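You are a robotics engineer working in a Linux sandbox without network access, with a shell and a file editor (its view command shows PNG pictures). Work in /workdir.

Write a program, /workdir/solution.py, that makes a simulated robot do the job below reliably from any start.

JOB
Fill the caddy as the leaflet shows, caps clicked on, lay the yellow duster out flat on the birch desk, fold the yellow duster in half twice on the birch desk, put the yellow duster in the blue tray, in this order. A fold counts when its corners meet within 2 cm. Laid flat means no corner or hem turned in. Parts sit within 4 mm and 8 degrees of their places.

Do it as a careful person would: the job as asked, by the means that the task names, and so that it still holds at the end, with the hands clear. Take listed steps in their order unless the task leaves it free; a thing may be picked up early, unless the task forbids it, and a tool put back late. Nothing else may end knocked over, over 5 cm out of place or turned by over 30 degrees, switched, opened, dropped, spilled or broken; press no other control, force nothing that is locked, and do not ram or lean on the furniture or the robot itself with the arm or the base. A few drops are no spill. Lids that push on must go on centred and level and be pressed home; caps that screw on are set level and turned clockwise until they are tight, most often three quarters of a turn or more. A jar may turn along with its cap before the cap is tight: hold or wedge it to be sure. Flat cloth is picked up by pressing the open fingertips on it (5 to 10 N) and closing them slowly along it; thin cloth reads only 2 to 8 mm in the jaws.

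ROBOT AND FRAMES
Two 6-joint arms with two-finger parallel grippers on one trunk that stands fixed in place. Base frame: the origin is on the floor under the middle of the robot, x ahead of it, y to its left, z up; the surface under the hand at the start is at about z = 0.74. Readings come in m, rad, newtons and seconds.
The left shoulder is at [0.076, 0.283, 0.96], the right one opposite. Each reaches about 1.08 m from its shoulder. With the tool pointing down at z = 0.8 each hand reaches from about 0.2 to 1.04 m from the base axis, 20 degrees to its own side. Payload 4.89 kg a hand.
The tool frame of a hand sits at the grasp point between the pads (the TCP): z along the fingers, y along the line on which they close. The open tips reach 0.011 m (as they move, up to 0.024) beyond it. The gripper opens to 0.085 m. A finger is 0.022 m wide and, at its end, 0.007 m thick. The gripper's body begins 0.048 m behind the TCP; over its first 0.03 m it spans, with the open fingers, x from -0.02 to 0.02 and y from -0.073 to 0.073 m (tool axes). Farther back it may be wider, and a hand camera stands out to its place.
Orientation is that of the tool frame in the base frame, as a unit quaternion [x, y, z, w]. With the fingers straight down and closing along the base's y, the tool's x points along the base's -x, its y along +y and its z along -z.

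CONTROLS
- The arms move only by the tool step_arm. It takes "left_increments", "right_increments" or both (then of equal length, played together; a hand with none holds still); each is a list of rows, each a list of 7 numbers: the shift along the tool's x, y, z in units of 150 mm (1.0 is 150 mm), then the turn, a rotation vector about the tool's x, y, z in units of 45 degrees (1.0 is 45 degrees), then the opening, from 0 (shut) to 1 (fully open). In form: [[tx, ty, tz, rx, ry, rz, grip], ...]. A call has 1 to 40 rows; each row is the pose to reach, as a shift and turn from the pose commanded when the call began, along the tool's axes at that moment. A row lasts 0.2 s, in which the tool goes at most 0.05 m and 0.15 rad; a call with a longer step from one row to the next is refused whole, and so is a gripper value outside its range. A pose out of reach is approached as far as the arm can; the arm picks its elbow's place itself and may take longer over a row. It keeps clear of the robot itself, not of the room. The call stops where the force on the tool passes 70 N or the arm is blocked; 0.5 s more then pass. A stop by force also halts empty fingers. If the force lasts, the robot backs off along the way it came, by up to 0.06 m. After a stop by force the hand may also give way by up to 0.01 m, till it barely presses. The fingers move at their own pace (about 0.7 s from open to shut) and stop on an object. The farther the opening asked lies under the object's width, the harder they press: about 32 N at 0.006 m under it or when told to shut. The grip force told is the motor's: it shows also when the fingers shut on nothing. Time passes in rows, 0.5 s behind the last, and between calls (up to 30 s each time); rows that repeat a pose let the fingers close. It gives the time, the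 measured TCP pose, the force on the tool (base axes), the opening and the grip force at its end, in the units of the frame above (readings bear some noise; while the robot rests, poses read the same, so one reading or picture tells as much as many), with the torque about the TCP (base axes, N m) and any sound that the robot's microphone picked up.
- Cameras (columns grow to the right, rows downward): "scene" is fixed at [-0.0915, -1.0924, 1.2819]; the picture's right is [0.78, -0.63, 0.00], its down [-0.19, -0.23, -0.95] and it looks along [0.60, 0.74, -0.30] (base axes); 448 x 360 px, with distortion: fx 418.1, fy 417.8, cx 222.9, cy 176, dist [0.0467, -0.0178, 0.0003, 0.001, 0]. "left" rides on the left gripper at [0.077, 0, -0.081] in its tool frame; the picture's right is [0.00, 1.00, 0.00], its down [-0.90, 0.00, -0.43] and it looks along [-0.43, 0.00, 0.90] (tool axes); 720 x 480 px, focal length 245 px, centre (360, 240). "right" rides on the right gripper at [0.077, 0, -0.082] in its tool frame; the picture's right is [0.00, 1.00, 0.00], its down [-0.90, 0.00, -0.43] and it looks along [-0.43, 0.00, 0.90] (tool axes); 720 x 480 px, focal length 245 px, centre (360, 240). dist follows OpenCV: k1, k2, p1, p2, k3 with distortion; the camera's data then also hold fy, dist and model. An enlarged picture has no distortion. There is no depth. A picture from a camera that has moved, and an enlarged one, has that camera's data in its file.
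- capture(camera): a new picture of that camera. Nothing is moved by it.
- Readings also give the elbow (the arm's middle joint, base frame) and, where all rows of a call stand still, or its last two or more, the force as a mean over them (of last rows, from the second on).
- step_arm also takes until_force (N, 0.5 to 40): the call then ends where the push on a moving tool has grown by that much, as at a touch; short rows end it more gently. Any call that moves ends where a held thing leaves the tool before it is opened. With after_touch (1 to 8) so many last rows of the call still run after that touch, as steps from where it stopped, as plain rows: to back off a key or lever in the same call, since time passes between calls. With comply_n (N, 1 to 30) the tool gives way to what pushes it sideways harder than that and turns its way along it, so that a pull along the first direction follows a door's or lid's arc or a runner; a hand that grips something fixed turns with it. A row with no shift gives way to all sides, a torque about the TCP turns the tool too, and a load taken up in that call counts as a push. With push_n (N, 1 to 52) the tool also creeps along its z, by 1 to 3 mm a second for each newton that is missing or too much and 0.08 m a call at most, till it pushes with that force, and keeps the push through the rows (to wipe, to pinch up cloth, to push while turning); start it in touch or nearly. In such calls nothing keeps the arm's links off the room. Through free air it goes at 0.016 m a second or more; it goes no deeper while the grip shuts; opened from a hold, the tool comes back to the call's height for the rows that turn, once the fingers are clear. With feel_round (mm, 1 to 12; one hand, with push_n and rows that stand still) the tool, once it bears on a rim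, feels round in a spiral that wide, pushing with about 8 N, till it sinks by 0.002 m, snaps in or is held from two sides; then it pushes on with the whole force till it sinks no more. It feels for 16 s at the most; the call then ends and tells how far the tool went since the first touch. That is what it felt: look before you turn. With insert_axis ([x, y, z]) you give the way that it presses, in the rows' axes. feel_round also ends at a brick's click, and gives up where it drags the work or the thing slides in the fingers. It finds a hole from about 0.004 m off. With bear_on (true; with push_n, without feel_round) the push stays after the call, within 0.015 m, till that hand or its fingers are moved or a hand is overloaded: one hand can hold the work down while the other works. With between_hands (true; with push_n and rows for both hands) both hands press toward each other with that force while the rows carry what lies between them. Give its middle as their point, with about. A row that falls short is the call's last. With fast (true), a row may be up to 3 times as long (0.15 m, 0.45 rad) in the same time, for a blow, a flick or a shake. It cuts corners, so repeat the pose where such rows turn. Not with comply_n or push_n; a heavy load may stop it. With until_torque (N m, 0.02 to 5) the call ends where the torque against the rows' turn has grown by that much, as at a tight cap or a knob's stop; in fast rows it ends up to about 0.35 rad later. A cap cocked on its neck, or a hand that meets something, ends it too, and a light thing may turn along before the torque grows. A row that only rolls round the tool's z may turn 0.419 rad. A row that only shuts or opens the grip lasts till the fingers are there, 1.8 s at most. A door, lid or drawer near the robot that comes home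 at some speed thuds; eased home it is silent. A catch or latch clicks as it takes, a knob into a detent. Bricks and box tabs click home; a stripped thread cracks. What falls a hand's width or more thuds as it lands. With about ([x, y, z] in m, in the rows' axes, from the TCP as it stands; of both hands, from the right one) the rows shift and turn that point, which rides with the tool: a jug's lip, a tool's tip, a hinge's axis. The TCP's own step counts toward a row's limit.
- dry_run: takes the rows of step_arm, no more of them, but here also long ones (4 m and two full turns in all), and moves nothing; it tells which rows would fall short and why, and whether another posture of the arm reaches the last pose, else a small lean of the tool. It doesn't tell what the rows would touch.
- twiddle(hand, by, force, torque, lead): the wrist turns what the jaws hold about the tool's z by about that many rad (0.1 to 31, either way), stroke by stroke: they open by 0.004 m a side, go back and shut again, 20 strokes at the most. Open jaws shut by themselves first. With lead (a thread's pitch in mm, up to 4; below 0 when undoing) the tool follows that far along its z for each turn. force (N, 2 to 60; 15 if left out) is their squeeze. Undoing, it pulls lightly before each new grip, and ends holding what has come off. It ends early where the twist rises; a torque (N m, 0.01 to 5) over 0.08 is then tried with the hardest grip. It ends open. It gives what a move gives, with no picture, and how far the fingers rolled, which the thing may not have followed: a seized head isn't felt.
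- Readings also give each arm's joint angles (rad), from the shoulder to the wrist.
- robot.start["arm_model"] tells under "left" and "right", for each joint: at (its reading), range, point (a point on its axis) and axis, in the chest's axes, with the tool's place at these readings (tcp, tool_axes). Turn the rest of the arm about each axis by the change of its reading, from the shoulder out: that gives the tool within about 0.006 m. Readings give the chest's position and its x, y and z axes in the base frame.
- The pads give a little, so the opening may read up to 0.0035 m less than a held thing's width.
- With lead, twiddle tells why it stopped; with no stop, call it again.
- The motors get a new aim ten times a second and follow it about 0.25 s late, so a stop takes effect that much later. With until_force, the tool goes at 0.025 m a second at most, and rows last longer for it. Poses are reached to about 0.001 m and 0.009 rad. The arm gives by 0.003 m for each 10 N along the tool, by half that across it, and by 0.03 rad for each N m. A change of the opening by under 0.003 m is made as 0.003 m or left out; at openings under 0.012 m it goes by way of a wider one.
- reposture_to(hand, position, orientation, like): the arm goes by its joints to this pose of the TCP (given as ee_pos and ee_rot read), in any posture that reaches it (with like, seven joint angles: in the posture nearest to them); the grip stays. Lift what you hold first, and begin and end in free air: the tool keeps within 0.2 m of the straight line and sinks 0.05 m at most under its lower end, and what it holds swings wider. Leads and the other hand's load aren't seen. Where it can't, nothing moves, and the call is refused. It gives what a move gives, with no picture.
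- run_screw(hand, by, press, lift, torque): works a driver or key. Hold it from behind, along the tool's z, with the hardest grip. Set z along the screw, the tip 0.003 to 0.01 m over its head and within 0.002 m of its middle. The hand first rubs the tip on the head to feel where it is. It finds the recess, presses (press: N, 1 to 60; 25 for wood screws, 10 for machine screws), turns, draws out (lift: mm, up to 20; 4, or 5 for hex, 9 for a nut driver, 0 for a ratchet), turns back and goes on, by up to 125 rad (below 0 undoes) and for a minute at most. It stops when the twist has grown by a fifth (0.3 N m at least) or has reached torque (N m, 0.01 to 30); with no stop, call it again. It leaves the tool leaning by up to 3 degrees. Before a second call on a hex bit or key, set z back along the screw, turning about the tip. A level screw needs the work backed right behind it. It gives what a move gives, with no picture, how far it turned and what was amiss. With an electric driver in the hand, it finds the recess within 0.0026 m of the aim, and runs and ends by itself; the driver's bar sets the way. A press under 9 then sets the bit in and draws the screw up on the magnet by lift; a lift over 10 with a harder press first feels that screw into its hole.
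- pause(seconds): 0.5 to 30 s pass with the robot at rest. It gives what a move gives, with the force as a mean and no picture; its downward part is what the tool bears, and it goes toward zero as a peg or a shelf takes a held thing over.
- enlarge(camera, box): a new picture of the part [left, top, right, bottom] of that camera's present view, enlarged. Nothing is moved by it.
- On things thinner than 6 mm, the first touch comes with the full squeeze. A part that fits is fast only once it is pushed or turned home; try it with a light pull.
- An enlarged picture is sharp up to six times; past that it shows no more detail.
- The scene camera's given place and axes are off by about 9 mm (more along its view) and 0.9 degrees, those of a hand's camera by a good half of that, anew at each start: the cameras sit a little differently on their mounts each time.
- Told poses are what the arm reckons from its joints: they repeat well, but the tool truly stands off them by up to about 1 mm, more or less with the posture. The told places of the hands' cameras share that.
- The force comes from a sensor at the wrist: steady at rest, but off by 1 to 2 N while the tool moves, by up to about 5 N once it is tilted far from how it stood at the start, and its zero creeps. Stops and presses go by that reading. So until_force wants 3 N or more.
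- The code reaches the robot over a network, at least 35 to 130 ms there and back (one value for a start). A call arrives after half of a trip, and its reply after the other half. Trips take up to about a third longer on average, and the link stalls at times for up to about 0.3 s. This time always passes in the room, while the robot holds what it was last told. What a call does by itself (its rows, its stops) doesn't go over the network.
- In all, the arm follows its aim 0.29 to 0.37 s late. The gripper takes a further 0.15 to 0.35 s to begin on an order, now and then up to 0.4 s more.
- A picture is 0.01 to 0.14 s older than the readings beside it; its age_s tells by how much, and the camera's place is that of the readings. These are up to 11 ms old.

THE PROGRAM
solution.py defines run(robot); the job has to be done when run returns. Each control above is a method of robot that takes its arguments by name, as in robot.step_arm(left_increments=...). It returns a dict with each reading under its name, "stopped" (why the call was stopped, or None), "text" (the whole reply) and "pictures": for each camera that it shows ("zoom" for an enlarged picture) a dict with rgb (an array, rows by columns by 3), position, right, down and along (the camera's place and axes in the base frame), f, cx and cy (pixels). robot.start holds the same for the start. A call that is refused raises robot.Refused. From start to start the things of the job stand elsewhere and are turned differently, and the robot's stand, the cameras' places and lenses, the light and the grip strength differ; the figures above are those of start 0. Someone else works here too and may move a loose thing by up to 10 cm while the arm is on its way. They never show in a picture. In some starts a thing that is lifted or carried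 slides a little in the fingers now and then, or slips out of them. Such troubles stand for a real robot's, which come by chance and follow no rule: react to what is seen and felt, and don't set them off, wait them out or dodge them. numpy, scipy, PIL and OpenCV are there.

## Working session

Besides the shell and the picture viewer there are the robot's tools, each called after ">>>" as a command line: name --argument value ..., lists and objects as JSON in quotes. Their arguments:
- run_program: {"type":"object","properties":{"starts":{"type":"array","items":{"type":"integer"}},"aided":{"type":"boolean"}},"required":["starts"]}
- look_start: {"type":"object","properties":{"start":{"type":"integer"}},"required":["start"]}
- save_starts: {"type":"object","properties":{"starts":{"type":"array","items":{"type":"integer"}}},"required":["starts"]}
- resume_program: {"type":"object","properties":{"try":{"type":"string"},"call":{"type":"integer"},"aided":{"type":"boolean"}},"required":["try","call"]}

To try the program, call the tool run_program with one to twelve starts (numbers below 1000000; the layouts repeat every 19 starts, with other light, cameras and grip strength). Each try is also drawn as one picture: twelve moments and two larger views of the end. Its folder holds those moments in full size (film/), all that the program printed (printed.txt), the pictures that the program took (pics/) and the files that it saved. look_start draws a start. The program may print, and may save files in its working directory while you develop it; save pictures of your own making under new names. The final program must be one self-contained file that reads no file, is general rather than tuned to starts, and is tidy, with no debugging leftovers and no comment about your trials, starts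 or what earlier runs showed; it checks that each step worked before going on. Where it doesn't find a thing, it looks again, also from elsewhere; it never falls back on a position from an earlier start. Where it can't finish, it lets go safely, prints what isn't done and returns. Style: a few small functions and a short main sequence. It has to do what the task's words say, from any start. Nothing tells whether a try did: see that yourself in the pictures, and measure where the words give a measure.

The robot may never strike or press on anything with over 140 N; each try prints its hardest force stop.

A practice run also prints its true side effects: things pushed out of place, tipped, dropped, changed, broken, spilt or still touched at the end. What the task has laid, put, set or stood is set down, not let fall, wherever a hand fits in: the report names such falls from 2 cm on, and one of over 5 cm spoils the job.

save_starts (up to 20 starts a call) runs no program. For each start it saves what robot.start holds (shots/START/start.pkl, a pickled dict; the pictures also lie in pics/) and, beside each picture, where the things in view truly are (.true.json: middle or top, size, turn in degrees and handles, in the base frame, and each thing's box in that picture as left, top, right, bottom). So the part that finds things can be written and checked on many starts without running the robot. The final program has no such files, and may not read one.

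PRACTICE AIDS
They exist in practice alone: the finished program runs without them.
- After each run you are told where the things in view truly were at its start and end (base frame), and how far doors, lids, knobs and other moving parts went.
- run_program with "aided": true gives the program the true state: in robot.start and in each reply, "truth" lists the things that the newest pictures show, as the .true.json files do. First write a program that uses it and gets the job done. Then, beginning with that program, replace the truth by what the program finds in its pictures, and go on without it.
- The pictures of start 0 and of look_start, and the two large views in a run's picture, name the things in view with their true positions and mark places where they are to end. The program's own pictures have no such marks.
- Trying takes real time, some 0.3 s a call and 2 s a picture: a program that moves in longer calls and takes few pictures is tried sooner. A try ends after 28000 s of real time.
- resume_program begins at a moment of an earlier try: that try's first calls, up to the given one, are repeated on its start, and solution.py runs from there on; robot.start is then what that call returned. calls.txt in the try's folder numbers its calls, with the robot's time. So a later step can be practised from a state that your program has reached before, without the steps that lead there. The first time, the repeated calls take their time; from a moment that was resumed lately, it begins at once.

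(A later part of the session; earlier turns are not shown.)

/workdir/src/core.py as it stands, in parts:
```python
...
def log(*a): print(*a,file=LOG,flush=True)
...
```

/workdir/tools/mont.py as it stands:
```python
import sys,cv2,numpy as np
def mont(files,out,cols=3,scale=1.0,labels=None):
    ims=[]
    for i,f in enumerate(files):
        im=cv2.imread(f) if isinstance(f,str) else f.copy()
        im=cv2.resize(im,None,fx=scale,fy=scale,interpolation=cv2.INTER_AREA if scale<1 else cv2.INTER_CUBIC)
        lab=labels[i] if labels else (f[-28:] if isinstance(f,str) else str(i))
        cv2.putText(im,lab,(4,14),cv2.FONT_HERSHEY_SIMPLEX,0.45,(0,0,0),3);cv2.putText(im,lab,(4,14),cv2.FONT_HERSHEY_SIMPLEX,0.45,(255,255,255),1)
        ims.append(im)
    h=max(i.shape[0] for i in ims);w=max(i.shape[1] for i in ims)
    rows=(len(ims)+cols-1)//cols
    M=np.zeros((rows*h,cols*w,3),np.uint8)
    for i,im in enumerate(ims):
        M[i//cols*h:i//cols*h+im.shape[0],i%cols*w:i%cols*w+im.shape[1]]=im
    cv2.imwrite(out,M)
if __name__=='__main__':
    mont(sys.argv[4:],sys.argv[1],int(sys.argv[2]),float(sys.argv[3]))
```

>>> run_program --starts '[0,1,2,3,5,6,8,9,15,16,17,18]' --aided true

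```text
start 0: the program ran to its end; ended at 138 s after 58 calls; force stops 0; side effects: none; picture: runs/005_start0/film.png
truly, at the start (base frame, m): cleaning caddy middle [0.747, 0.487, 0.757], turned -83.0 degrees; mister bottle middle [0.485, 0.463, 0.799], turned -169.0 degrees; swab tube middle [0.562, 0.533, 0.786], turned -172.0 degrees; dusting brush middle [0.597, 0.462, 0.802], turned -90.0 degrees; air blower middle [0.691, 0.528, 0.784], turned 111.0 degrees; mister cap middle [0.477, 0.529, 0.76], turned -55.0 degrees; tube cap middle [0.458, 0.399, 0.755], turned -103.0 degrees; yellow duster middle [0.721, 0.159, 0.758], its own corners [[0.677, 0.141, 0.741], [0.635, 0.211, 0.764], [0.811, 0.152, 0.744], [0.834, 0.077, 0.742]], 21% lying open; blue tray top [0.586, -0.22, 0.744], turned -91.0 degrees; blue tray middle [0.586, -0.22, 0.754], turned -91.0 degrees; bottle board middle [0.549, 0.462, 0.754], turned -90.0 degrees
truly, at the end (base frame, m): cleaning caddy middle [0.747, 0.487, 0.757], turned -83.0 degrees; mister bottle middle [0.485, 0.463, 0.799], turned -169.0 degrees; swab tube middle [0.562, 0.533, 0.786], turned -172.0 degrees; dusting brush middle [0.597, 0.462, 0.802], turned -90.0 degrees; air blower middle [0.691, 0.528, 0.784], turned 111.0 degrees; mister cap middle [0.477, 0.529, 0.76], turned -55.0 degrees; tube cap middle [0.458, 0.399, 0.755], turned -103.0 degrees; yellow duster middle [0.708, 0.171, 0.744], its own corners [[0.567, 0.372, 0.751], [0.532, 0.028, 0.75], [0.794, 0.01, 0.75], [0.811, 0.219, 0.767]], 78% lying open; birch desk top [0.799, 0.137, 0.74], turned 90.0 degrees; blue tray top [0.586, -0.22, 0.744], turned -91.0 degrees; bottle board middle [0.549, 0.462, 0.754], turned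 -90.0 degrees

start 1: the program ran to its end; ended at 129 s after 57 calls; force stops 0; side effects: none; picture: runs/005_start1/film.png
truly, at the start (base frame, m): cleaning caddy middle [0.796, 0.475, 0.757], turned -72.0 degrees; mister bottle middle [0.634, 0.56, 0.799], turned 68.0 degrees; swab tube middle [0.689, 0.523, 0.786], turned -56.0 degrees; dusting brush middle [0.657, 0.469, 0.802], turned -92.0 degrees; air blower middle [0.537, 0.572, 0.805], turned -168.0 degrees; mister cap middle [0.675, 0.427, 0.76], turned -66.0 degrees; tube cap middle [0.573, 0.367, 0.756], turned -76.0 degrees; yellow duster middle [0.79, 0.14, 0.76], its own corners [[0.753, 0.118, 0.741], [0.69, 0.188, 0.755], [0.887, 0.141, 0.741], [0.888, 0.072, 0.741]], 24% lying open; blue tray top [0.68, -0.245, 0.744], turned -88.0 degrees; blue tray middle [0.68, -0.245, 0.754], turned -88.0 degrees; bottle board middle [0.609, 0.471, 0.754], turned -92.0 degrees
truly, at the end (base frame, m): cleaning caddy middle [0.796, 0.475, 0.757], turned -72.0 degrees; mister bottle middle [0.634, 0.56, 0.799], turned 68.0 degrees; swab tube middle [0.689, 0.523, 0.786], turned -56.0 degrees; dusting brush middle [0.657, 0.469, 0.802], turned -92.0 degrees; air blower middle [0.537, 0.572, 0.805], turned -168.0 degrees; mister cap middle [0.675, 0.427, 0.76], turned -66.0 degrees; tube cap middle [0.573, 0.367, 0.756], turned -76.0 degrees; yellow duster middle [0.807, 0.169, 0.748], its own corners [[0.647, 0.145, 0.741], [0.672, 0.302, 0.751], [0.856, 0.02, 0.759], [0.795, 0.033, 0.741]], 39% lying open; birch desk top [0.849, 0.137, 0.74], turned 90.0 degrees; blue tray top [0.68, -0.245, 0.744], turned -88.0 degrees; bottle board middle [0.609, 0.471, 0.754], turned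 -92.0 degrees

start 2: the program ran to its end; ended at 132 s after 56 calls; force stops 0; side effects: none; picture: runs/005_start2/film.png
truly, at the start (base frame, m): cleaning caddy middle [0.714, 0.375, 0.757], turned -91.0 degrees; mister bottle middle [0.553, 0.541, 0.759], turned 3.0 degrees; swab tube middle [0.559, 0.375, 0.786], turned -78.0 degrees; dusting brush middle [0.597, 0.362, 0.802], turned -90.0 degrees; air blower middle [0.505, 0.296, 0.805], turned -90.0 degrees; mister cap middle [0.488, 0.411, 0.76], turned -157.0 degrees; tube cap middle [0.468, 0.359, 0.757], turned -62.0 degrees; yellow duster middle [0.645, 0.056, 0.758], its own corners [[0.603, -0.001, 0.741], [0.56, 0.108, 0.757], [0.754, 0.064, 0.741], [0.728, -0.02, 0.741]], 21% lying open; birch desk top [0.799, 0.037, 0.74], turned 90.0 degrees; blue tray top [0.658, -0.371, 0.744], turned -119.0 degrees; bottle board middle [0.549, 0.362, 0.754], turned -90.0 degrees; blue tray middle [0.658, -0.371, 0.754], turned -119.0 degrees
truly, at the end (base frame, m): cleaning caddy middle [0.714, 0.375, 0.757], turned -91.0 degrees; mister bottle middle [0.553, 0.541, 0.759], turned 3.0 degrees; swab tube middle [0.559, 0.375, 0.786], turned -78.0 degrees; dusting brush middle [0.597, 0.362, 0.802], turned -90.0 degrees; air blower middle [0.505, 0.296, 0.805], turned -90.0 degrees; mister cap middle [0.488, 0.411, 0.76], turned -157.0 degrees; tube cap middle [0.468, 0.359, 0.757], turned -62.0 degrees; yellow duster middle [0.707, 0.053, 0.743], its own corners [[0.814, 0.202, 0.756], [0.594, 0.25, 0.741], [0.504, -0.092, 0.741], [0.805, -0.118, 0.757]], 80% lying open; birch desk top [0.799, 0.037, 0.74], turned 90.0 degrees; blue tray top [0.658, -0.371, 0.744],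 turned -119.0 degrees; bottle board middle [0.549, 0.362, 0.754], turned -90.0 degrees

start 3: the program ran to its end; ended at 153 s after 58 calls; force stops 0; side effects: none; picture: runs/005_start3/film.png
truly, at the start (base frame, m): cleaning caddy middle [0.741, 0.479, 0.757], turned -107.0 degrees; mister bottle middle [0.449, 0.586, 0.759], turned 180.0 degrees; swab tube middle [0.597, 0.491, 0.786], turned 134.0 degrees; dusting brush middle [0.592, 0.41, 0.802], turned -91.0 degrees; air blower middle [0.462, 0.315, 0.805], turned 16.0 degrees; mister cap middle [0.52, 0.437, 0.76], turned 81.0 degrees; tube cap middle [0.467, 0.408, 0.757], turned -17.0 degrees; yellow duster middle [0.657, 0.102, 0.759], its own corners [[0.612, 0.067, 0.741], [0.572, 0.148, 0.774], [0.739, 0.082, 0.741], [0.706, 0.006, 0.747]], 22% lying open; birch desk top [0.799, 0.087, 0.74], turned 90.0 degrees; blue tray top [0.652, -0.296, 0.744], turned -69.0 degrees; blue tray middle [0.652, -0.296, 0.754], turned -69.0 degrees; bottle board middle [0.544, 0.411, 0.754], turned -91.0 degrees
truly, at the end (base frame, m): cleaning caddy middle [0.741, 0.479, 0.757], turned -107.0 degrees; mister bottle middle [0.449, 0.586, 0.759], turned 180.0 degrees; swab tube middle [0.597, 0.491, 0.786], turned 134.0 degrees; dusting brush middle [0.592, 0.41, 0.802], turned -91.0 degrees; air blower middle [0.462, 0.315, 0.805], turned 16.0 degrees; mister cap middle [0.52, 0.437, 0.76], turned 81.0 degrees; tube cap middle [0.467, 0.408, 0.757], turned -17.0 degrees; yellow duster middle [0.746, 0.096, 0.747], its own corners [[0.695, -0.115, 0.741], [0.597, 0.175, 0.741], [0.687, 0.192, 0.741], [0.669, 0.012, 0.741]], 47% lying open; birch desk top [0.799, 0.087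, 0.74], turned 90.0 degrees; blue tray top [0.652, -0.296, 0.744], turned -69.0 degrees; bottle board middle [0.544, 0.411, 0.754], turned -91.0 degrees

start 5: the program ran to its end; ended at 126 s after 56 calls; force stops 0; side effects: none; picture: runs/005_start5/film.png
truly, at the start (base frame, m): cleaning caddy middle [0.732, 0.457, 0.757], turned -76.0 degrees; mister bottle middle [0.69, 0.358, 0.773], turned 84.0 degrees; swab tube middle [0.544, 0.493, 0.786], turned 141.0 degrees; dusting brush middle [0.591, 0.414, 0.802], turned -90.0 degrees; air blower middle [0.56, 0.24, 0.763], turned -173.0 degrees; mister cap middle [0.452, 0.513, 0.757], turned -88.0 degrees; tube cap middle [0.484, 0.444, 0.757], turned 83.0 degrees; yellow duster middle [0.704, 0.097, 0.758], its own corners [[0.645, 0.079, 0.743], [0.601, 0.154, 0.75], [0.784, 0.167, 0.741], [0.769, 0.007, 0.742]], 25% lying open; birch desk top [0.799, 0.087, 0.74], turned 90.0 degrees; blue tray top [0.563, -0.268, 0.744], turned -97.0 degrees; blue tray middle [0.563, -0.268, 0.754], turned -97.0 degrees; bottle board middle [0.543, 0.414, 0.754], turned -90.0 degrees; caddy leaflet middle [0.981, 0.31, 0.873], turned -103.0 degrees
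truly, at the end (base frame, m): cleaning caddy middle [0.732, 0.457, 0.757], turned -76.0 degrees; mister bottle middle [0.69, 0.358, 0.773], turned 84.0 degrees; swab tube middle [0.544, 0.493, 0.786], turned 141.0 degrees; dusting brush middle [0.591, 0.414, 0.802], turned -90.0 degrees; air blower middle [0.56, 0.24, 0.763], turned -173.0 degrees; mister cap middle [0.452, 0.513, 0.757], turned -88.0 degrees; tube cap middle [0.484, 0.444, 0.757], turned 83.0 degrees; yellow duster middle [0.735, 0.067, 0.751], its own corners [[0.557, 0.098, 0.741], [0.692, 0.161, 0.744], [0.72, 0.153, 0.745], [0.634, 0.015, 0.742]], 32% lying open; birch desk top [0.799, 0.087, 0.74], turned 90.0 degrees; blue tray top [0.563, -0.268, 0.744], turned -97.0 degrees; bottle board middle [0.543, 0.414, 0.754], turned -90.0 degrees

start 6: the program ran to its end; ended at 130 s after 56 calls; force stops 0; side effects: none; picture: runs/005_start6/film.png
truly, at the start (base frame, m): cleaning caddy middle [0.758, 0.46, 0.757], turned 112.0 degrees; mister bottle middle [0.703, 0.37, 0.759], turned 88.0 degrees; swab tube middle [0.553, 0.512, 0.754], turned -173.0 degrees; dusting brush middle [0.597, 0.362, 0.802], turned -90.0 degrees; air blower middle [0.474, 0.311, 0.805], turned -14.0 degrees; mister cap middle [0.53, 0.446, 0.76], turned -17.0 degrees; tube cap middle [0.481, 0.375, 0.757], turned -70.0 degrees; yellow duster middle [0.724, 0.045, 0.76], its own corners [[0.675, 0.017, 0.741], [0.638, 0.107, 0.756], [0.791, 0.02, 0.741], [0.815, -0.056, 0.741]], 22% lying open; birch desk top [0.799, 0.037, 0.74], turned 90.0 degrees; blue tray top [0.559, -0.325, 0.744], turned -89.0 degrees; blue tray middle [0.559, -0.325, 0.754], turned -89.0 degrees; bottle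 board middle [0.549, 0.362, 0.754], turned -90.0 degrees
truly, at the end (base frame, m): cleaning caddy middle [0.758, 0.46, 0.757], turned 112.0 degrees; mister bottle middle [0.703, 0.37, 0.759], turned 88.0 degrees; swab tube middle [0.553, 0.512, 0.754], turned -173.0 degrees; dusting brush middle [0.597, 0.362, 0.802], turned -90.0 degrees; air blower middle [0.474, 0.311, 0.805], turned -14.0 degrees; mister cap middle [0.53, 0.446, 0.76], turned -17.0 degrees; tube cap middle [0.481, 0.375, 0.757], turned -70.0 degrees; yellow duster middle [0.671, 0.033, 0.744], its own corners [[0.849, -0.127, 0.741], [0.835, 0.171, 0.767], [0.508, 0.076, 0.742], [0.533, -0.107, 0.741]], 76% lying open; birch desk top [0.799, 0.037, 0.74], turned 90.0 degrees; blue tray top [0.559, -0.325, 0.744], turned -89.0 degrees; bottle board middle [0.549, 0.362, 0.754], turned -90.0 degrees

start 8: the program ran to its end; ended at 139 s after 57 calls; force stops 0; side effects: none; picture: runs/005_start8/film.png
truly, at the start (base frame, m): cleaning caddy middle [0.741, 0.424, 0.757], turned -99.0 degrees; mister bottle middle [0.592, 0.502, 0.799], turned -19.0 degrees; swab tube middle [0.555, 0.403, 0.786], turned -135.0 degrees; dusting brush middle [0.597, 0.412, 0.802], turned -90.0 degrees; air blower middle [0.505, 0.346, 0.805], turned -90.0 degrees; mister cap middle [0.481, 0.536, 0.753], turned -14.0 degrees; tube cap middle [0.646, 0.419, 0.754], turned 15.0 degrees; yellow duster middle [0.71, 0.111, 0.757], its own corners [[0.661, 0.079, 0.741], [0.608, 0.144, 0.755], [0.796, 0.129, 0.741], [0.833, 0.045, 0.741]], 27% lying open; birch desk top [0.799, 0.087, 0.74], turned 90.0 degrees; blue tray top [0.625, -0.309, 0.744], turned -80.0 degrees;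 blue tray middle [0.625, -0.309, 0.754], turned -80.0 degrees; bottle board middle [0.549, 0.412, 0.754], turned -90.0 degrees
truly, at the end (base frame, m): cleaning caddy middle [0.741, 0.424, 0.757], turned -99.0 degrees; mister bottle middle [0.592, 0.502, 0.799], turned -19.0 degrees; swab tube middle [0.555, 0.403, 0.786], turned -135.0 degrees; dusting brush middle [0.597, 0.412, 0.802], turned -90.0 degrees; air blower middle [0.505, 0.346, 0.805], turned -90.0 degrees; mister cap middle [0.481, 0.536, 0.753], turned -14.0 degrees; tube cap middle [0.646, 0.419, 0.754], turned 15.0 degrees; yellow duster middle [0.766, 0.102, 0.746], its own corners [[0.632, -0.081, 0.741], [0.701, -0.001, 0.742], [0.788, 0.183, 0.748], [0.679, 0.22, 0.742]], 57% lying open; birch desk top [0.799, 0.087, 0.74], turned 90.0 degrees; blue tray top [0.625, -0.309, 0.744], turned -80.0 degrees; bottle board middle [0.549, 0.412, 0.754], turned -90.0 degrees

start 9: the program ran to its end; ended at 131 s after 56 calls; force stops 0; side effects: none; picture: runs/005_start9/film.png
truly, at the start (base frame, m): cleaning caddy middle [0.732, 0.553, 0.757], turned -86.0 degrees; mister bottle middle [0.551, 0.519, 0.799], turned -154.0 degrees; swab tube middle [0.494, 0.512, 0.786], turned -96.0 degrees; dusting brush middle [0.594, 0.47, 0.802], turned -87.0 degrees; air blower middle [0.498, 0.291, 0.763], turned -176.0 degrees; mister cap middle [0.457, 0.565, 0.757], turned -24.0 degrees; tube cap middle [0.542, 0.404, 0.757], turned -18.0 degrees; yellow duster middle [0.639, 0.152, 0.759], its own corners [[0.591, 0.136, 0.743], [0.539, 0.202, 0.741], [0.748, 0.132, 0.749], [0.713, 0.05, 0.741]], 21% lying open; birch desk top [0.799, 0.137, 0.74], turned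 90.0 degrees; blue tray top [0.588, -0.255, 0.744], turned -68.0 degrees; bottle board middle [0.546, 0.467, 0.754], turned -87.0 degrees; blue tray middle [0.588, -0.255, 0.754], turned -68.0 degrees
truly, at the end (base frame, m): cleaning caddy middle [0.732, 0.553, 0.757], turned -86.0 degrees; mister bottle middle [0.551, 0.519, 0.799], turned -154.0 degrees; swab tube middle [0.494, 0.512, 0.786], turned -96.0 degrees; dusting brush middle [0.594, 0.47, 0.802], turned -87.0 degrees; air blower middle [0.51, 0.291, 0.763], turned -125.0 degrees; mister cap middle [0.457, 0.565, 0.757], turned -24.0 degrees; tube cap middle [0.542, 0.404, 0.757], turned -18.0 degrees; yellow duster middle [0.72, 0.165, 0.748], its own corners [[0.696, 0.228, 0.741], [0.774, 0.116, 0.752], [0.817, -0.029, 0.742], [0.575, 0.118, 0.741]], 50% lying open; birch desk top [0.799, 0.137, 0.74], turned 90.0 degrees; blue tray top [0.588, -0.255, 0.744], turned -68.0 degrees; bottle board middle [0.546, 0.467, 0.754], turned -87.0 degrees

start 15: the program ran to its end; ended at 136 s after 56 calls; force stops 0; side effects: none; picture: runs/005_start15/film.png
truly, at the start (base frame, m): cleaning caddy middle [0.736, 0.446, 0.757], turned 54.0 degrees; mister bottle middle [0.705, 0.307, 0.758], turned -92.0 degrees; swab tube middle [0.529, 0.411, 0.786], turned 111.0 degrees; dusting brush middle [0.597, 0.362, 0.802], turned -90.0 degrees; air blower middle [0.48, 0.183, 0.763], turned 173.0 degrees; mister cap middle [0.516, 0.471, 0.757], turned 172.0 degrees; tube cap middle [0.456, 0.347, 0.755], turned 154.0 degrees; yellow duster middle [0.657, 0.053, 0.76], its own corners [[0.61, 0.038, 0.742], [0.579, 0.115, 0.757], [0.76, 0.044, 0.741], [0.72, -0.059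, 0.742]], 22% lying open; birch desk top [0.799, 0.037, 0.74], turned 90.0 degrees; blue tray top [0.562, -0.341, 0.744], turned -89.0 degrees; bottle board middle [0.549, 0.362, 0.754], turned -90.0 degrees; blue tray middle [0.562, -0.341, 0.754], turned -89.0 degrees; caddy leaflet middle [1.057, 0.274, 0.873], turned -82.0 degrees
truly, at the end (base frame, m): cleaning caddy middle [0.736, 0.446, 0.757], turned 54.0 degrees; mister bottle middle [0.705, 0.307, 0.758], turned -92.0 degrees; swab tube middle [0.529, 0.411, 0.786], turned 111.0 degrees; dusting brush middle [0.597, 0.362, 0.802], turned -90.0 degrees; air blower middle [0.48, 0.183, 0.763], turned 173.0 degrees; mister cap middle [0.516, 0.471, 0.757], turned 172.0 degrees; tube cap middle [0.456, 0.347, 0.755], turned 154.0 degrees; yellow duster middle [0.817, -0.02, 0.751], its own corners [[0.776, -0.042, 0.76], [0.815, -0.047, 0.741], [0.801, 0.19, 0.752], [0.738, 0.007, 0.741]], 26% lying open; birch desk top [0.799, 0.037, 0.74], turned 90.0 degrees; blue tray top [0.562, -0.341, 0.744], turned -89.0 degrees; bottle board middle [0.549, 0.362, 0.754], turned -90.0 degrees

start 16: the program ran to its end; ended at 149 s after 58 calls; force stops 0; side effects: none; picture: runs/005_start16/film.png
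truly, at the start (base frame, m): cleaning caddy middle [0.799, 0.459, 0.757], turned 72.0 degrees; mister bottle middle [0.667, 0.418, 0.799], turned -95.0 degrees; swab tube middle [0.575, 0.449, 0.786], turned -28.0 degrees; dusting brush middle [0.647, 0.362, 0.802], turned -90.0 degrees; air blower middle [0.522, 0.272, 0.805], turned -118.0 degrees; mister cap middle [0.484, 0.41, 0.753], turned 91.0 degrees; tube cap middle [0.608, 0.372, 0.757], turned -70.0 degrees; yellow duster middle [0.73, 0.032, 0.758], its own corners [[0.686, 0.008, 0.744], [0.634, 0.087, 0.754], [0.852, 0.083, 0.742], [0.784, -0.061, 0.741]], 24% lying open; birch desk top [0.849, 0.037, 0.74], turned 90.0 degrees; blue tray top [0.715, -0.394, 0.744], turned -88.0 degrees; bottle board middle [0.599, 0.362, 0.754], turned -90.0 degrees; blue tray middle [0.715, -0.394, 0.754], turned -88.0 degrees; caddy leaflet middle [1.049, 0.341, 0.873], turned -87.0 degrees
truly, at the end (base frame, m): cleaning caddy middle [0.799, 0.459, 0.757], turned 72.0 degrees; mister bottle middle [0.667, 0.418, 0.799], turned -95.0 degrees; swab tube middle [0.575, 0.449, 0.786], turned -28.0 degrees; dusting brush middle [0.647, 0.362, 0.802], turned -90.0 degrees; air blower middle [0.522, 0.272, 0.805], turned -118.0 degrees; mister cap middle [0.484, 0.41, 0.753], turned 91.0 degrees; tube cap middle [0.608, 0.372, 0.757], turned -70.0 degrees; yellow duster middle [0.802, 0.028, 0.747], its own corners [[0.792, 0.094, 0.741], [0.62, -0.041, 0.76], [0.85, -0.14, 0.741], [0.826, 0.029, 0.743]], 46% lying open; birch desk top [0.849, 0.037, 0.74], turned 90.0 degrees; blue tray top [0.715, -0.394, 0.744], turned -88.0 degrees; bottle board middle [0.599, 0.362, 0.754], turned -90.0 degrees

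start 17: the program ran to its end; ended at 146 s after 58 calls; force stops 0; side effects: none; picture: runs/005_start17/film.png
truly, at the start (base frame, m): cleaning caddy middle [0.708, 0.496, 0.757], turned 96.0 degrees; mister bottle middle [0.597, 0.346, 0.799], turned -90.0 degrees; swab tube middle [0.556, 0.496, 0.786], turned 115.0 degrees; dusting brush middle [0.597, 0.412, 0.802], turned -90.0 degrees; air blower middle [0.505, 0.346, 0.805], turned -90.0 degrees; mister cap middle [0.453, 0.525, 0.753], turned 47.0 degrees; tube cap middle [0.453, 0.452, 0.754], turned -175.0 degrees; yellow duster middle [0.708, 0.087, 0.758], its own corners [[0.66, 0.072, 0.741], [0.613, 0.136, 0.758], [0.806, 0.084, 0.741], [0.806, 0.011, 0.742]], 24% lying open; birch desk top [0.799, 0.087, 0.74], turned 90.0 degrees; blue tray top [0.639, -0.334, 0.744], turned -91.0 degrees; bottle board middle [0.549, 0.412, 0.754], turned -90.0 degrees; blue tray middle [0.639, -0.334, 0.754], turned -91.0 degrees; caddy leaflet middle [1.004, 0.405, 0.873], turned -79.0 degrees
truly, at the end (base frame, m): cleaning caddy middle [0.708, 0.496, 0.757], turned 96.0 degrees; mister bottle middle [0.597, 0.346, 0.799], turned -90.0 degrees; swab tube middle [0.556, 0.496, 0.786], turned 115.0 degrees; dusting brush middle [0.597, 0.412, 0.802], turned -90.0 degrees; air blower middle [0.505, 0.346, 0.805], turned -90.0 degrees; mister cap middle [0.453, 0.525, 0.753], turned 47.0 degrees; tube cap middle [0.453, 0.452, 0.754], turned -175.0 degrees; yellow duster middle [0.734, 0.048, 0.747], its own corners [[0.77, 0.011, 0.741], [0.697, -0.086, 0.742], [0.523, 0.043, 0.761], [0.749, 0.159, 0.741]], 54% lying open; birch desk top [0.799, 0.087, 0.74], turned 90.0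 degrees; blue tray top [0.639, -0.334, 0.744], turned -91.0 degrees; bottle board middle [0.549, 0.412, 0.754], turned -90.0 degrees

start 18: the program ran to its end; ended at 125 s after 56 calls; force stops 0; side effects: none; picture: runs/005_start18/film.png
truly, at the start (base frame, m): cleaning caddy middle [0.736, 0.378, 0.757], turned -98.0 degrees; mister bottle middle [0.614, 0.319, 0.799], turned -9.0 degrees; swab tube middle [0.651, 0.471, 0.753], turned 97.0 degrees; dusting brush middle [0.581, 0.364, 0.802], turned -82.0 degrees; air blower middle [0.466, 0.255, 0.805], turned -129.0 degrees; mister cap middle [0.539, 0.434, 0.76], turned -11.0 degrees; tube cap middle [0.486, 0.351, 0.757], turned -82.0 degrees; yellow duster middle [0.714, 0.064, 0.759], its own corners [[0.673, 0.043, 0.741], [0.617, 0.11, 0.747], [0.783, 0.079, 0.75], [0.816, -0.033, 0.741]], 21% lying open; birch desk top [0.799, 0.037, 0.74], turned 90.0 degrees; blue tray top [0.646, -0.368, 0.744], turned -88.0 degrees; blue tray middle [0.646, -0.368, 0.754], turned -88.0 degrees; bottle board middle [0.534, 0.358, 0.754], turned -82.0 degrees
truly, at the end (base frame, m): cleaning caddy middle [0.736, 0.378, 0.757], turned -98.0 degrees; mister bottle middle [0.614, 0.319, 0.799], turned -9.0 degrees; swab tube middle [0.651, 0.471, 0.753], turned 97.0 degrees; dusting brush middle [0.581, 0.364, 0.802], turned -82.0 degrees; air blower middle [0.466, 0.255, 0.805], turned -129.0 degrees; mister cap middle [0.539, 0.434, 0.76], turned -11.0 degrees; tube cap middle [0.486, 0.351, 0.757], turned -82.0 degrees; yellow duster middle [0.681, 0.015, 0.75], its own corners [[0.486, -0.036, 0.741], [0.709, 0.001, 0.753], [0.789, 0.112, 0.743], [0.549, -0.057, 0.741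]], 33% lying open; birch desk top [0.799, 0.037, 0.74], turned 90.0 degrees; blue tray top [0.646, -0.368, 0.744], turned -88.0 degrees; bottle board middle [0.534, 0.358, 0.754], turned -82.0 degrees
```

```bash
cd /workdir; for d in runs/005*; do echo $d $(grep -E '^(mode|wall)' $d/log.txt) $(grep LOOK $d/log.txt | awk '{print $(NF-3)"/"$NF}'); done
```

```text
runs/005_start0 wall 7890.728758811951 mode 0 wall 551.8703985214233 0.21/0.285 0.22/0.266 0.21/0.457 0.23/0.362 0.66/0.933 0.78/1.102
runs/005_start1 wall 7955.023641347885 mode 0 wall 585.0450172424316 0.24/0.327 0.24/0.322 0.37/0.287 0.41/0.234 0.37/0.136 0.39/0.542
runs/005_start15 wall 7893.904847145081 mode 1 wall 689.716819524765 0.22/0.296 0.49/0.636 0.37/0.453 0.53/0.687 0.4/0.525 0.26/0.335
runs/005_start16 wall 7893.575011014938 mode 1 wall 651.7190039157867 0.24/0.345 0.39/0.196 0.25/0.242 0.25/0.358 0.44/0.649 0.46/0.666
runs/005_start17 wall 7893.949662446976 mode 0 wall 546.8073997497559 0.24/0.319 0.41/0.174 0.26/0.237 0.53/0.732 0.54/0.732 0.54/0.736
runs/005_start18 wall 7956.669578075409 mode 1 wall 334.9537627696991 0.21/0.28 0.33/0.45 0.33/0.462 0.33/0.462 0.33/0.462 0.33/0.461
runs/005_start2 wall 7953.750788450241 mode 0 wall 602.8343889713287 0.21/0.273 0.3/0.417 0.29/0.385 0.32/0.426 0.57/0.804 0.8/1.138
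runs/005_start3 wall 7893.988423347473 mode 0 wall 606.8448147773743 0.22/0.304 0.38/0.154 0.29/0.25 0.46/0.643 0.46/0.644 0.47/0.645
runs/005_start5 wall 7893.9435267448425 mode 1 wall 424.1898901462555 0.25/0.327 0.31/0.122 0.32/0.255 0.32/0.445 0.32/0.446 0.32/0.445
runs/005_start6 wall 7956.492785692215 mode 0 wall 570.5001256465912 0.22/0.3 0.43/0.583 0.42/0.58 0.54/0.759 0.76/1.042 0.76/1.045
runs/005_start8 wall 7956.784525156021 mode 1 wall 537.0864284038544 0.27/0.37 0.36/0.179 0.3/0.197 0.3/0.422 0.57/0.82 0.57/0.82
runs/005_start9 wall 7956.263453006744 mode 1 wall 665.8100306987762 0.21/0.276 0.35/0.206 0.26/0.2 0.33/0.46 0.38/0.539 0.5/0.714
```

```bash
cd /workdir; python3 tools/mont.py view/a.png 6 0.44 $(for s in 0 2 6 15 16 9 3 18; do for k in 0 1 2 3 4 5; do echo runs/005_start$s/look$k.jpg; done; done)
```

```text
(no output)
```

View /workdir/view/a.png

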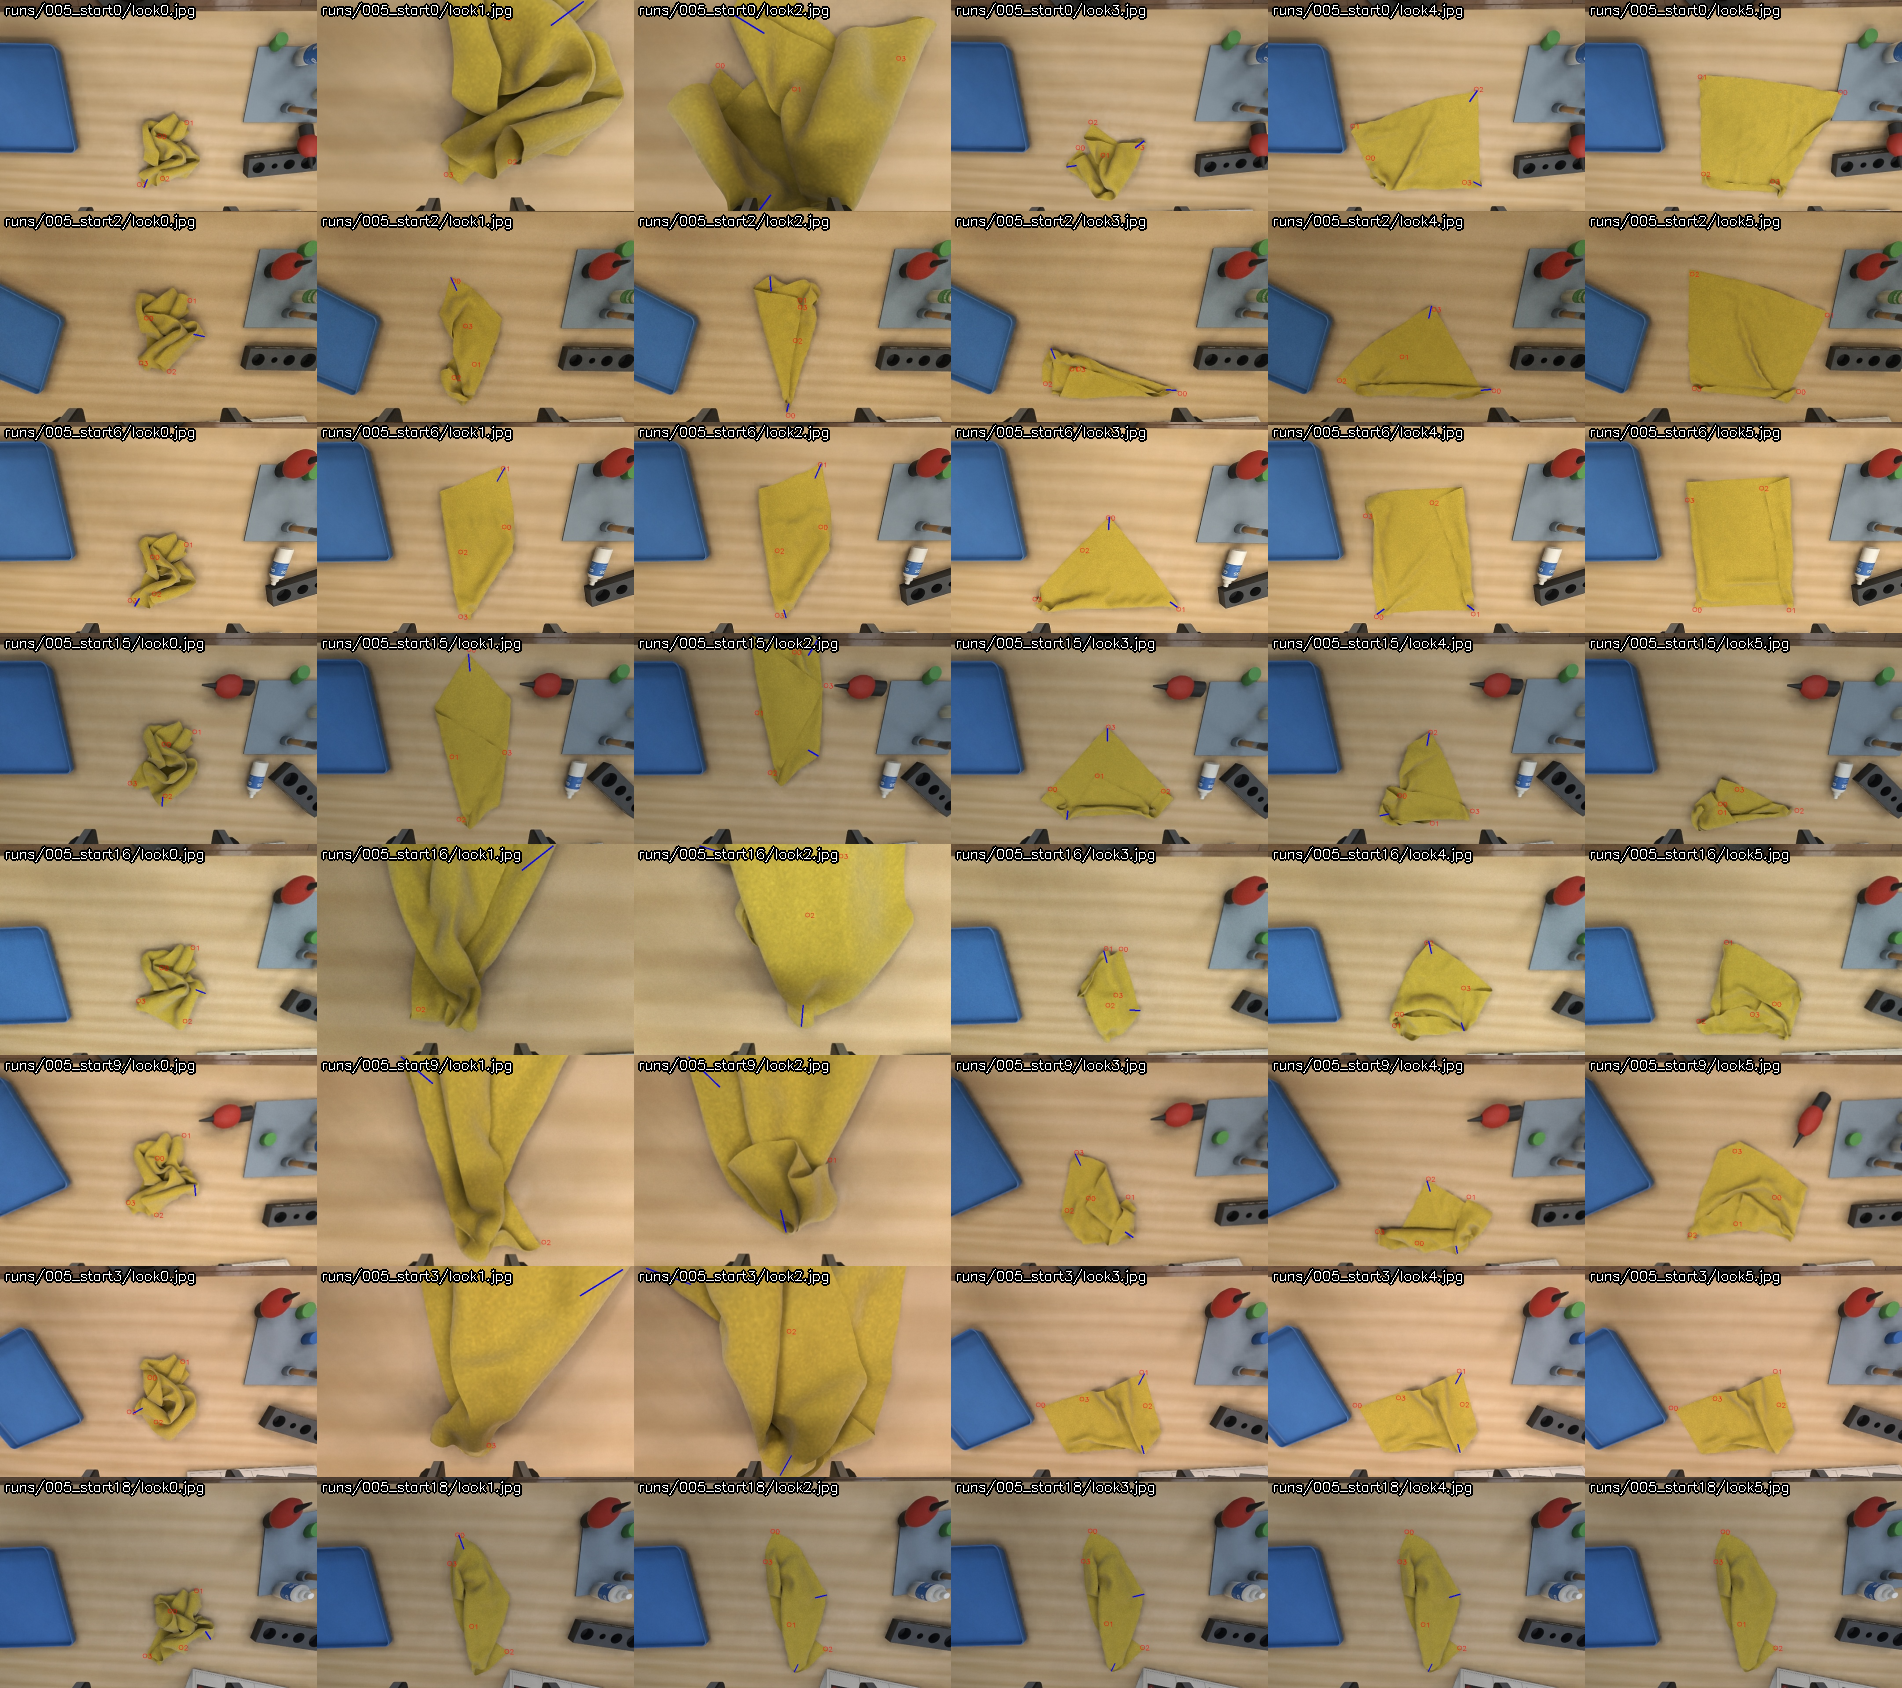

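```bash
cd /workdir
sed -n '14,24p' runs/005_start16/log.txt | cut -c1-250; echo; grep -h -A2 ' n=5 ' runs/005_start18/log.txt | grep -v '^--' | cut -c1-200 | head -16; cat runs/005*/log.txt | grep -o "\['.*" | cut -c1-14,26-100 | sed 's/[0-9]\+/N/g' | sort | uniq -c | sort -rn | head
```

```text
#19 t=34.0 re=1 l n=10 aim=[0.55, 0.419, 1.1, 0.0, 0.0, 0.0, 0.085] d=[-0.3, -0.2, 0.3] F=[-0.1, -0.1, 0.0] op=0.0853 gf=0.0 ['right hand out of reach, approached as far as the arm can: row 1 (row 1: joint 3 at its end (1 is at']
#19 t=34.0 re=1 r n=10 aim=[0.67, -0.001, 1.14, 0.0, 0.0, 0.0, 0.085] d=[216.6, -22.1, -283.9] F=[0.0, -0.2, 0.1] op=0.0505 gf=0.0 ['right hand out of reach, approached as far as the arm can: row 1 (row 1: joint 3 at its end (1 is at']
LOOK 1 [[0.515, -0.089, 0.741], [0.703, 0.027, 0.746], [0.9, -0.092, 0.741], [0.619, -0.043, 0.741]] 0.39 0.783 area 0.196
#21 t=36.6 re=5 r n=8 aim=[0.757, 0.028, 0.769, 0.0, 0.0, 0.608, 0.04] d=[-0.7, -0.3, -0.1] F=[0.1, 0.1, 0.3] op=0.0405 gf=0.0 
#22 t=44.1 re=53 r n=5 aim=[0.757, 0.028, 0.769, 0.0, 0.0, 0.608, 0.0] d=[1.0, -0.3, -2.6] F=[-0.4, -1.9, 9.3] op=0.0032 gf=9.2 
#23 t=50.3 re=52 r n=27 aim=[0.89, -0.021, 0.775, 0.0, 0.0, 0.0, 0.0] d=[-1.9, -0.4, -4.7] F=[-1.3, 0.7, 2.9] op=0.0025 gf=6.0 
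#24 t=52.3 re=12 r n=3 aim=[0.89, -0.021, 0.85, 0.0, 0.0, 0.0, 0.05] d=[-2.4, 0.1, -14.9] F=[-0.1, 0.2, -0.7] op=0.05 gf=0.2 ['right hand out of reach, approached as far as the arm can: row 3 (row 3: joint 3 at its end (1 is at']
#25 t=53.2 re=1 l n=10 aim=[0.55, 0.419, 1.1, 0.0, 0.0, 0.0, 0.085] d=[-0.3, -0.2, 0.3] F=[-0.4, 0.2, 0.1] op=0.0853 gf=0.0 ['right hand out of reach, approached as far as the arm can: row 1 (row 1: joint 3 at its end (1 is at']
#25 t=53.2 re=1 r n=10 aim=[0.67, -0.001, 1.14, 0.0, 0.0, 0.0, 0.085] d=[215.3, -20.9, -283.8] F=[-0.3, -0.2, -0.2] op=0.05 gf=0.2 ['right hand out of reach, approached as far as the arm can: row 1 (row 1: joint 3 at its end (1 is at']
LOOK 2 [[0.637, 0.029, 0.741], [0.635, -0.01, 0.75], [0.796, -0.006, 0.741], [0.757, 0.017, 0.763]] 0.25 0.779 area 0.242
#27 t=55.2 re=2 l n=5 aim=[0.55, 0.419, 1.1, 0.0, 0.0, 0.0, 0.04] d=[-0.3, -0.6, 0.3] F=[0.0, -0.2, 0.2] op=0.04 gf=0.1 

#16 t=22.9 re=42 r n=5 aim=[0.741, 0.155, 0.769, 0.0, 0.0, -0.946, 0.0] d=[-0.1, 0.7, -2.6] F=[-1.0, -0.8, 7.9] op=0.0042 gf=12.8 
#17 t=29.2 re=46 r n=28 aim=[0.85, -0.01, 0.775, 0.0, 0.0, 0.0, 0.0] d=[-0.9, -0.6, -4.2] F=[-0.5, 0.2, 0.5] op=0.0027 gf=7.2 
#18 t=31.2 re=13 r n=3 aim=[0.85, -0.01, 0.85, 0.0, 0.0, 0.0, 0.05] d=[-0.5, -0.5, -4.1] F=[-0.4, 0.1, -0.7] op=0.0502 gf=0.1 
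#22 t=44.5 re=43 r n=5 aim=[0.512, -0.021, 0.769, 0.0, 0.0, -1.182, 0.0] d=[-0.1, 0.0, -3.8] F=[0.4, -0.5, 7.1] op=0.0011 gf=1.8 
#23 t=50.5 re=13 r n=26 aim=[0.85, -0.01, 0.775, 0.0, 0.0, 0.0, 0.0] d=[-0.8, -1.1, -4.4] F=[0.0, -0.2, 0.4] op=0.0008 gf=0.1 
#24 t=52.4 re=10 r n=3 aim=[0.85, -0.01, 0.85, 0.0, 0.0, 0.0, 0.05] d=[-0.0, -0.3, -5.0] F=[0.0, 0.3, -0.6] op=0.0502 gf=0.0 
#29 t=63.1 re=4 l n=5 aim=[0.635, 0.081, 0.9, -0.001, -0.006, 0.237, 0.0] d=[-0.2, -0.1, -13.7] F=[-0.4, 0.2, 0.6] op=0.0 gf=33.0 
#29 t=63.1 re=4 r n=5 aim=[0.85, 0.023, 0.912, 0.002, -0.008, 1.098, 0.0] d=[-0.1, -0.2, -13.8] F=[0.1, 0.0, 0.6] op=0.0 gf=29.6 
#30 t=67.9 re=9 l n=16 aim=[0.42, 0.124, 1.1, 0.0, 0.0, -0.999, 0.0] d=[-1.1, 0.3, -0.6] F=[0.2, 0.2, 0.0] op=0.0 gf=32.8 
#30 t=67.9 re=9 r n=16 aim=[0.42, -0.104, 1.1, 0.0, 0.0, -0.064, 0.0] d=[0.7, -1.3, -0.1] F=[-0.2, -0.1, -0.3] op=0.0 gf=29.6 
#39 t=87.3 re=4 l n=5 aim=[0.625, 0.114, 0.92, 0.003, -0.006, 0.218, 0.0] d=[0.2, 0.3, -17.4] F=[-0.6, 0.8, 0.5] op=0.0 gf=31.7 
#39 t=87.3 re=4 r n=5 aim=[0.848, 0.023, 0.919, 0.002, -0.008, 1.106, 0.0] d=[0.6, 0.4, -20.1] F=[0.1, 0.0, 0.4] op=0.0 gf=32.9 
#40 t=91.2 re=7 l n=16 aim=[0.42, 0.125, 1.1, 0.0, 0.0, -0.995, 0.0] d=[-0.1, 0.4, -0.1] F=[0.3, -0.4, -0.4] op=0.0 gf=31.7 
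#40 t=91.2 re=7 r n=16 aim=[0.42, -0.105, 1.1, 0.0, 0.0, -0.022, 0.0] d=[-0.4, -2.2, -1.9] F=[0.1, 0.0, 0.2] op=0.0 gf=32.4 
#49 t=109.5 re=4 l n=5 aim=[0.634, 0.08, 0.9, 0.003, 0.005, 0.273, 0.0] d=[0.0, -0.3, -13.2] F=[0.2, 0.4, 0.7] op=0.0 gf=32.3 
#49 t=109.5 re=4 r n=5 aim=[0.849, 0.023, 0.912, 0.005, -0.004, 1.12, 0.0] d=[0.0, 0.8, -13.3] F=[0.1, 0.3, 0.5] op=0.0 gf=33.2 
     82 ['right hand o, approached as far as the arm can: row N (row N: joint N at its end (N is 
     20 ['right hand o, approached as far as the arm can: row N (row N: joint N at its end (N i
     16 ['stopped in r hand): the force on the tool changed by as much as was asked; the commande
     14 ['stopped in rhand): the force on the tool changed by as much as was asked; the commanded
     14 ['left hand ou approached as far as the arm can: row N (row N: the arm would meet the oth
     10 ['left hand ou approached as far as the arm can: row N (row N: the arm would meet the o
      2 ['left hand ou approached as far as the arm can: row N (row N: joint N at its end (N is a
      2 ['left hand ou approached as far as the arm can: row N (row N: joint N at its end (N is
      1 ['stopped in rt hand): the held thing left the tool; the commanded pose is now the measur
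      1 ['stopped in r hand): the held thing left the tool; the commanded pose is now the measure
```

```bash
cd /workdir; python3 - <<'E'
import glob,re,ast
for f in sorted(glob.glob('runs/005*/log.txt')):
    L=[l for l in open(f) if l.startswith('#')]; out=[]; last={}
    for l in L:
        m=re.match(r'#(\d+) t=([\d.]+) re=\d+ (\w) n=(\d+) aim=(\[.*?\]) d=(\[.*?\]) F=(\[.*?\]) op=([\d.]+) gf=([\d.]+)',l)
        aim=eval(m[5]); h=m[3]; t=float(m[2])
        if m[4]=='5' and aim[6]==0 and aim[2]<0.78:
            out.append(f"{h} z{(aim[2]-0.74)*1000+eval(m[6])[2]:.1f} F{eval(m[7])[2]:.0f} o{float(m[8])*1000:.1f} dt{t-last[h]:.1f}")
        last[h]=t
    print(f[9:16],open(f).read().split('mode')[1][1],' | '.join(out))
E
```

```text
start0/ 0 r z29.5 F10 o7.6 dt3.0 | l z27.6 F8 o3.6 dt7.1 | r z27.8 F8 o2.9 dt7.1 | l z24.8 F9 o3.2 dt7.6 | r z25.6 F7 o2.4 dt7.6
start1/ 0 r z27.2 F8 o3.6 dt7.5 | l z27.6 F9 o9.2 dt3.2 | r z25.9 F7 o9.6 dt3.2 | l z26.2 F8 o3.3 dt7.6 | r z26.3 F7 o4.3 dt7.6
start15 1 r z27.3 F8 o2.9 dt7.1 | r z25.5 F7 o1.9 dt7.3 | l z27.4 F9 o2.4 dt7.7 | r z26.1 F7 o4.5 dt7.7 | l z25.2 F8 o2.9 dt7.7 | r z27.0 F8 o4.0 dt7.7 | l z25.8 F8 o2.4 dt7.5 | r z26.5 F8 o4.0 dt7.5
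start16 1 r z26.8 F8 o3.5 dt6.9 | r z26.4 F9 o3.2 dt7.5 | l z27.9 F8 o3.5 dt8.1 | r z26.5 F7 o3.5 dt8.1 | l z26.5 F7 o2.5 dt3.9 | r z25.5 F8 o4.5 dt3.9
start17 0 r z27.4 F8 o4.4 dt3.6 | r z26.5 F8 o2.4 dt7.5 | l z26.4 F8 o4.0 dt7.4 | r z27.4 F8 o2.4 dt7.4
start18 1 r z26.4 F8 o4.2 dt7.0 | r z25.2 F7 o1.1 dt7.3
start2/ 0 r z27.6 F10 o4.8 dt3.1 | r z25.6 F7 o2.4 dt7.3 | l z23.9 F7 o2.7 dt4.1 | r z28.0 F9 o2.4 dt4.1 | l z23.9 F8 o3.2 dt7.5 | r z27.8 F8 o2.7 dt7.5 | l z24.2 F8 o3.6 dt7.3 | r z25.9 F8 o2.4 dt7.3
start3/ 0 r z27.6 F8 o7.7 dt7.3 | r z26.6 F8 o6.7 dt7.1 | l z25.8 F8 o7.7 dt3.1 | r z26.7 F8 o3.6 dt3.1
start5/ 1 r z26.5 F8 o3.2 dt7.3 | r z27.4 F9 o3.5 dt7.5
start6/ 0 r z27.8 F8 o3.6 dt3.5 | r z25.5 F9 o0.4 dt7.4 | l z25.7 F7 o2.3 dt7.5 | r z26.0 F8 o4.3 dt7.5 | l z25.4 F8 o2.9 dt7.5 | r z25.6 F8 o2.9 dt7.5 | l z25.7 F7 o2.3 dt7.8 | r z25.5 F8 o2.9 dt7.8
start8/ 1 r z27.5 F8 o3.6 dt6.8 | r z26.0 F8 o3.6 dt7.4 | l z28.7 F9 o6.0 dt7.4 | r z26.2 F6 o3.2 dt7.4
start9/ 1 r z29.2 F8 o2.7 dt3.1 | r z28.2 F8 o2.7 dt7.1 | l z28.7 F8 o4.0 dt7.5 | r z26.1 F9 o4.8 dt7.5 | l z28.4 F7 o6.1 dt7.1 | r z25.6 F6 o2.7 dt7.1 | l z26.1 F9 o2.7 dt7.5 | r z25.7 F9 o2.3 dt7.5
```

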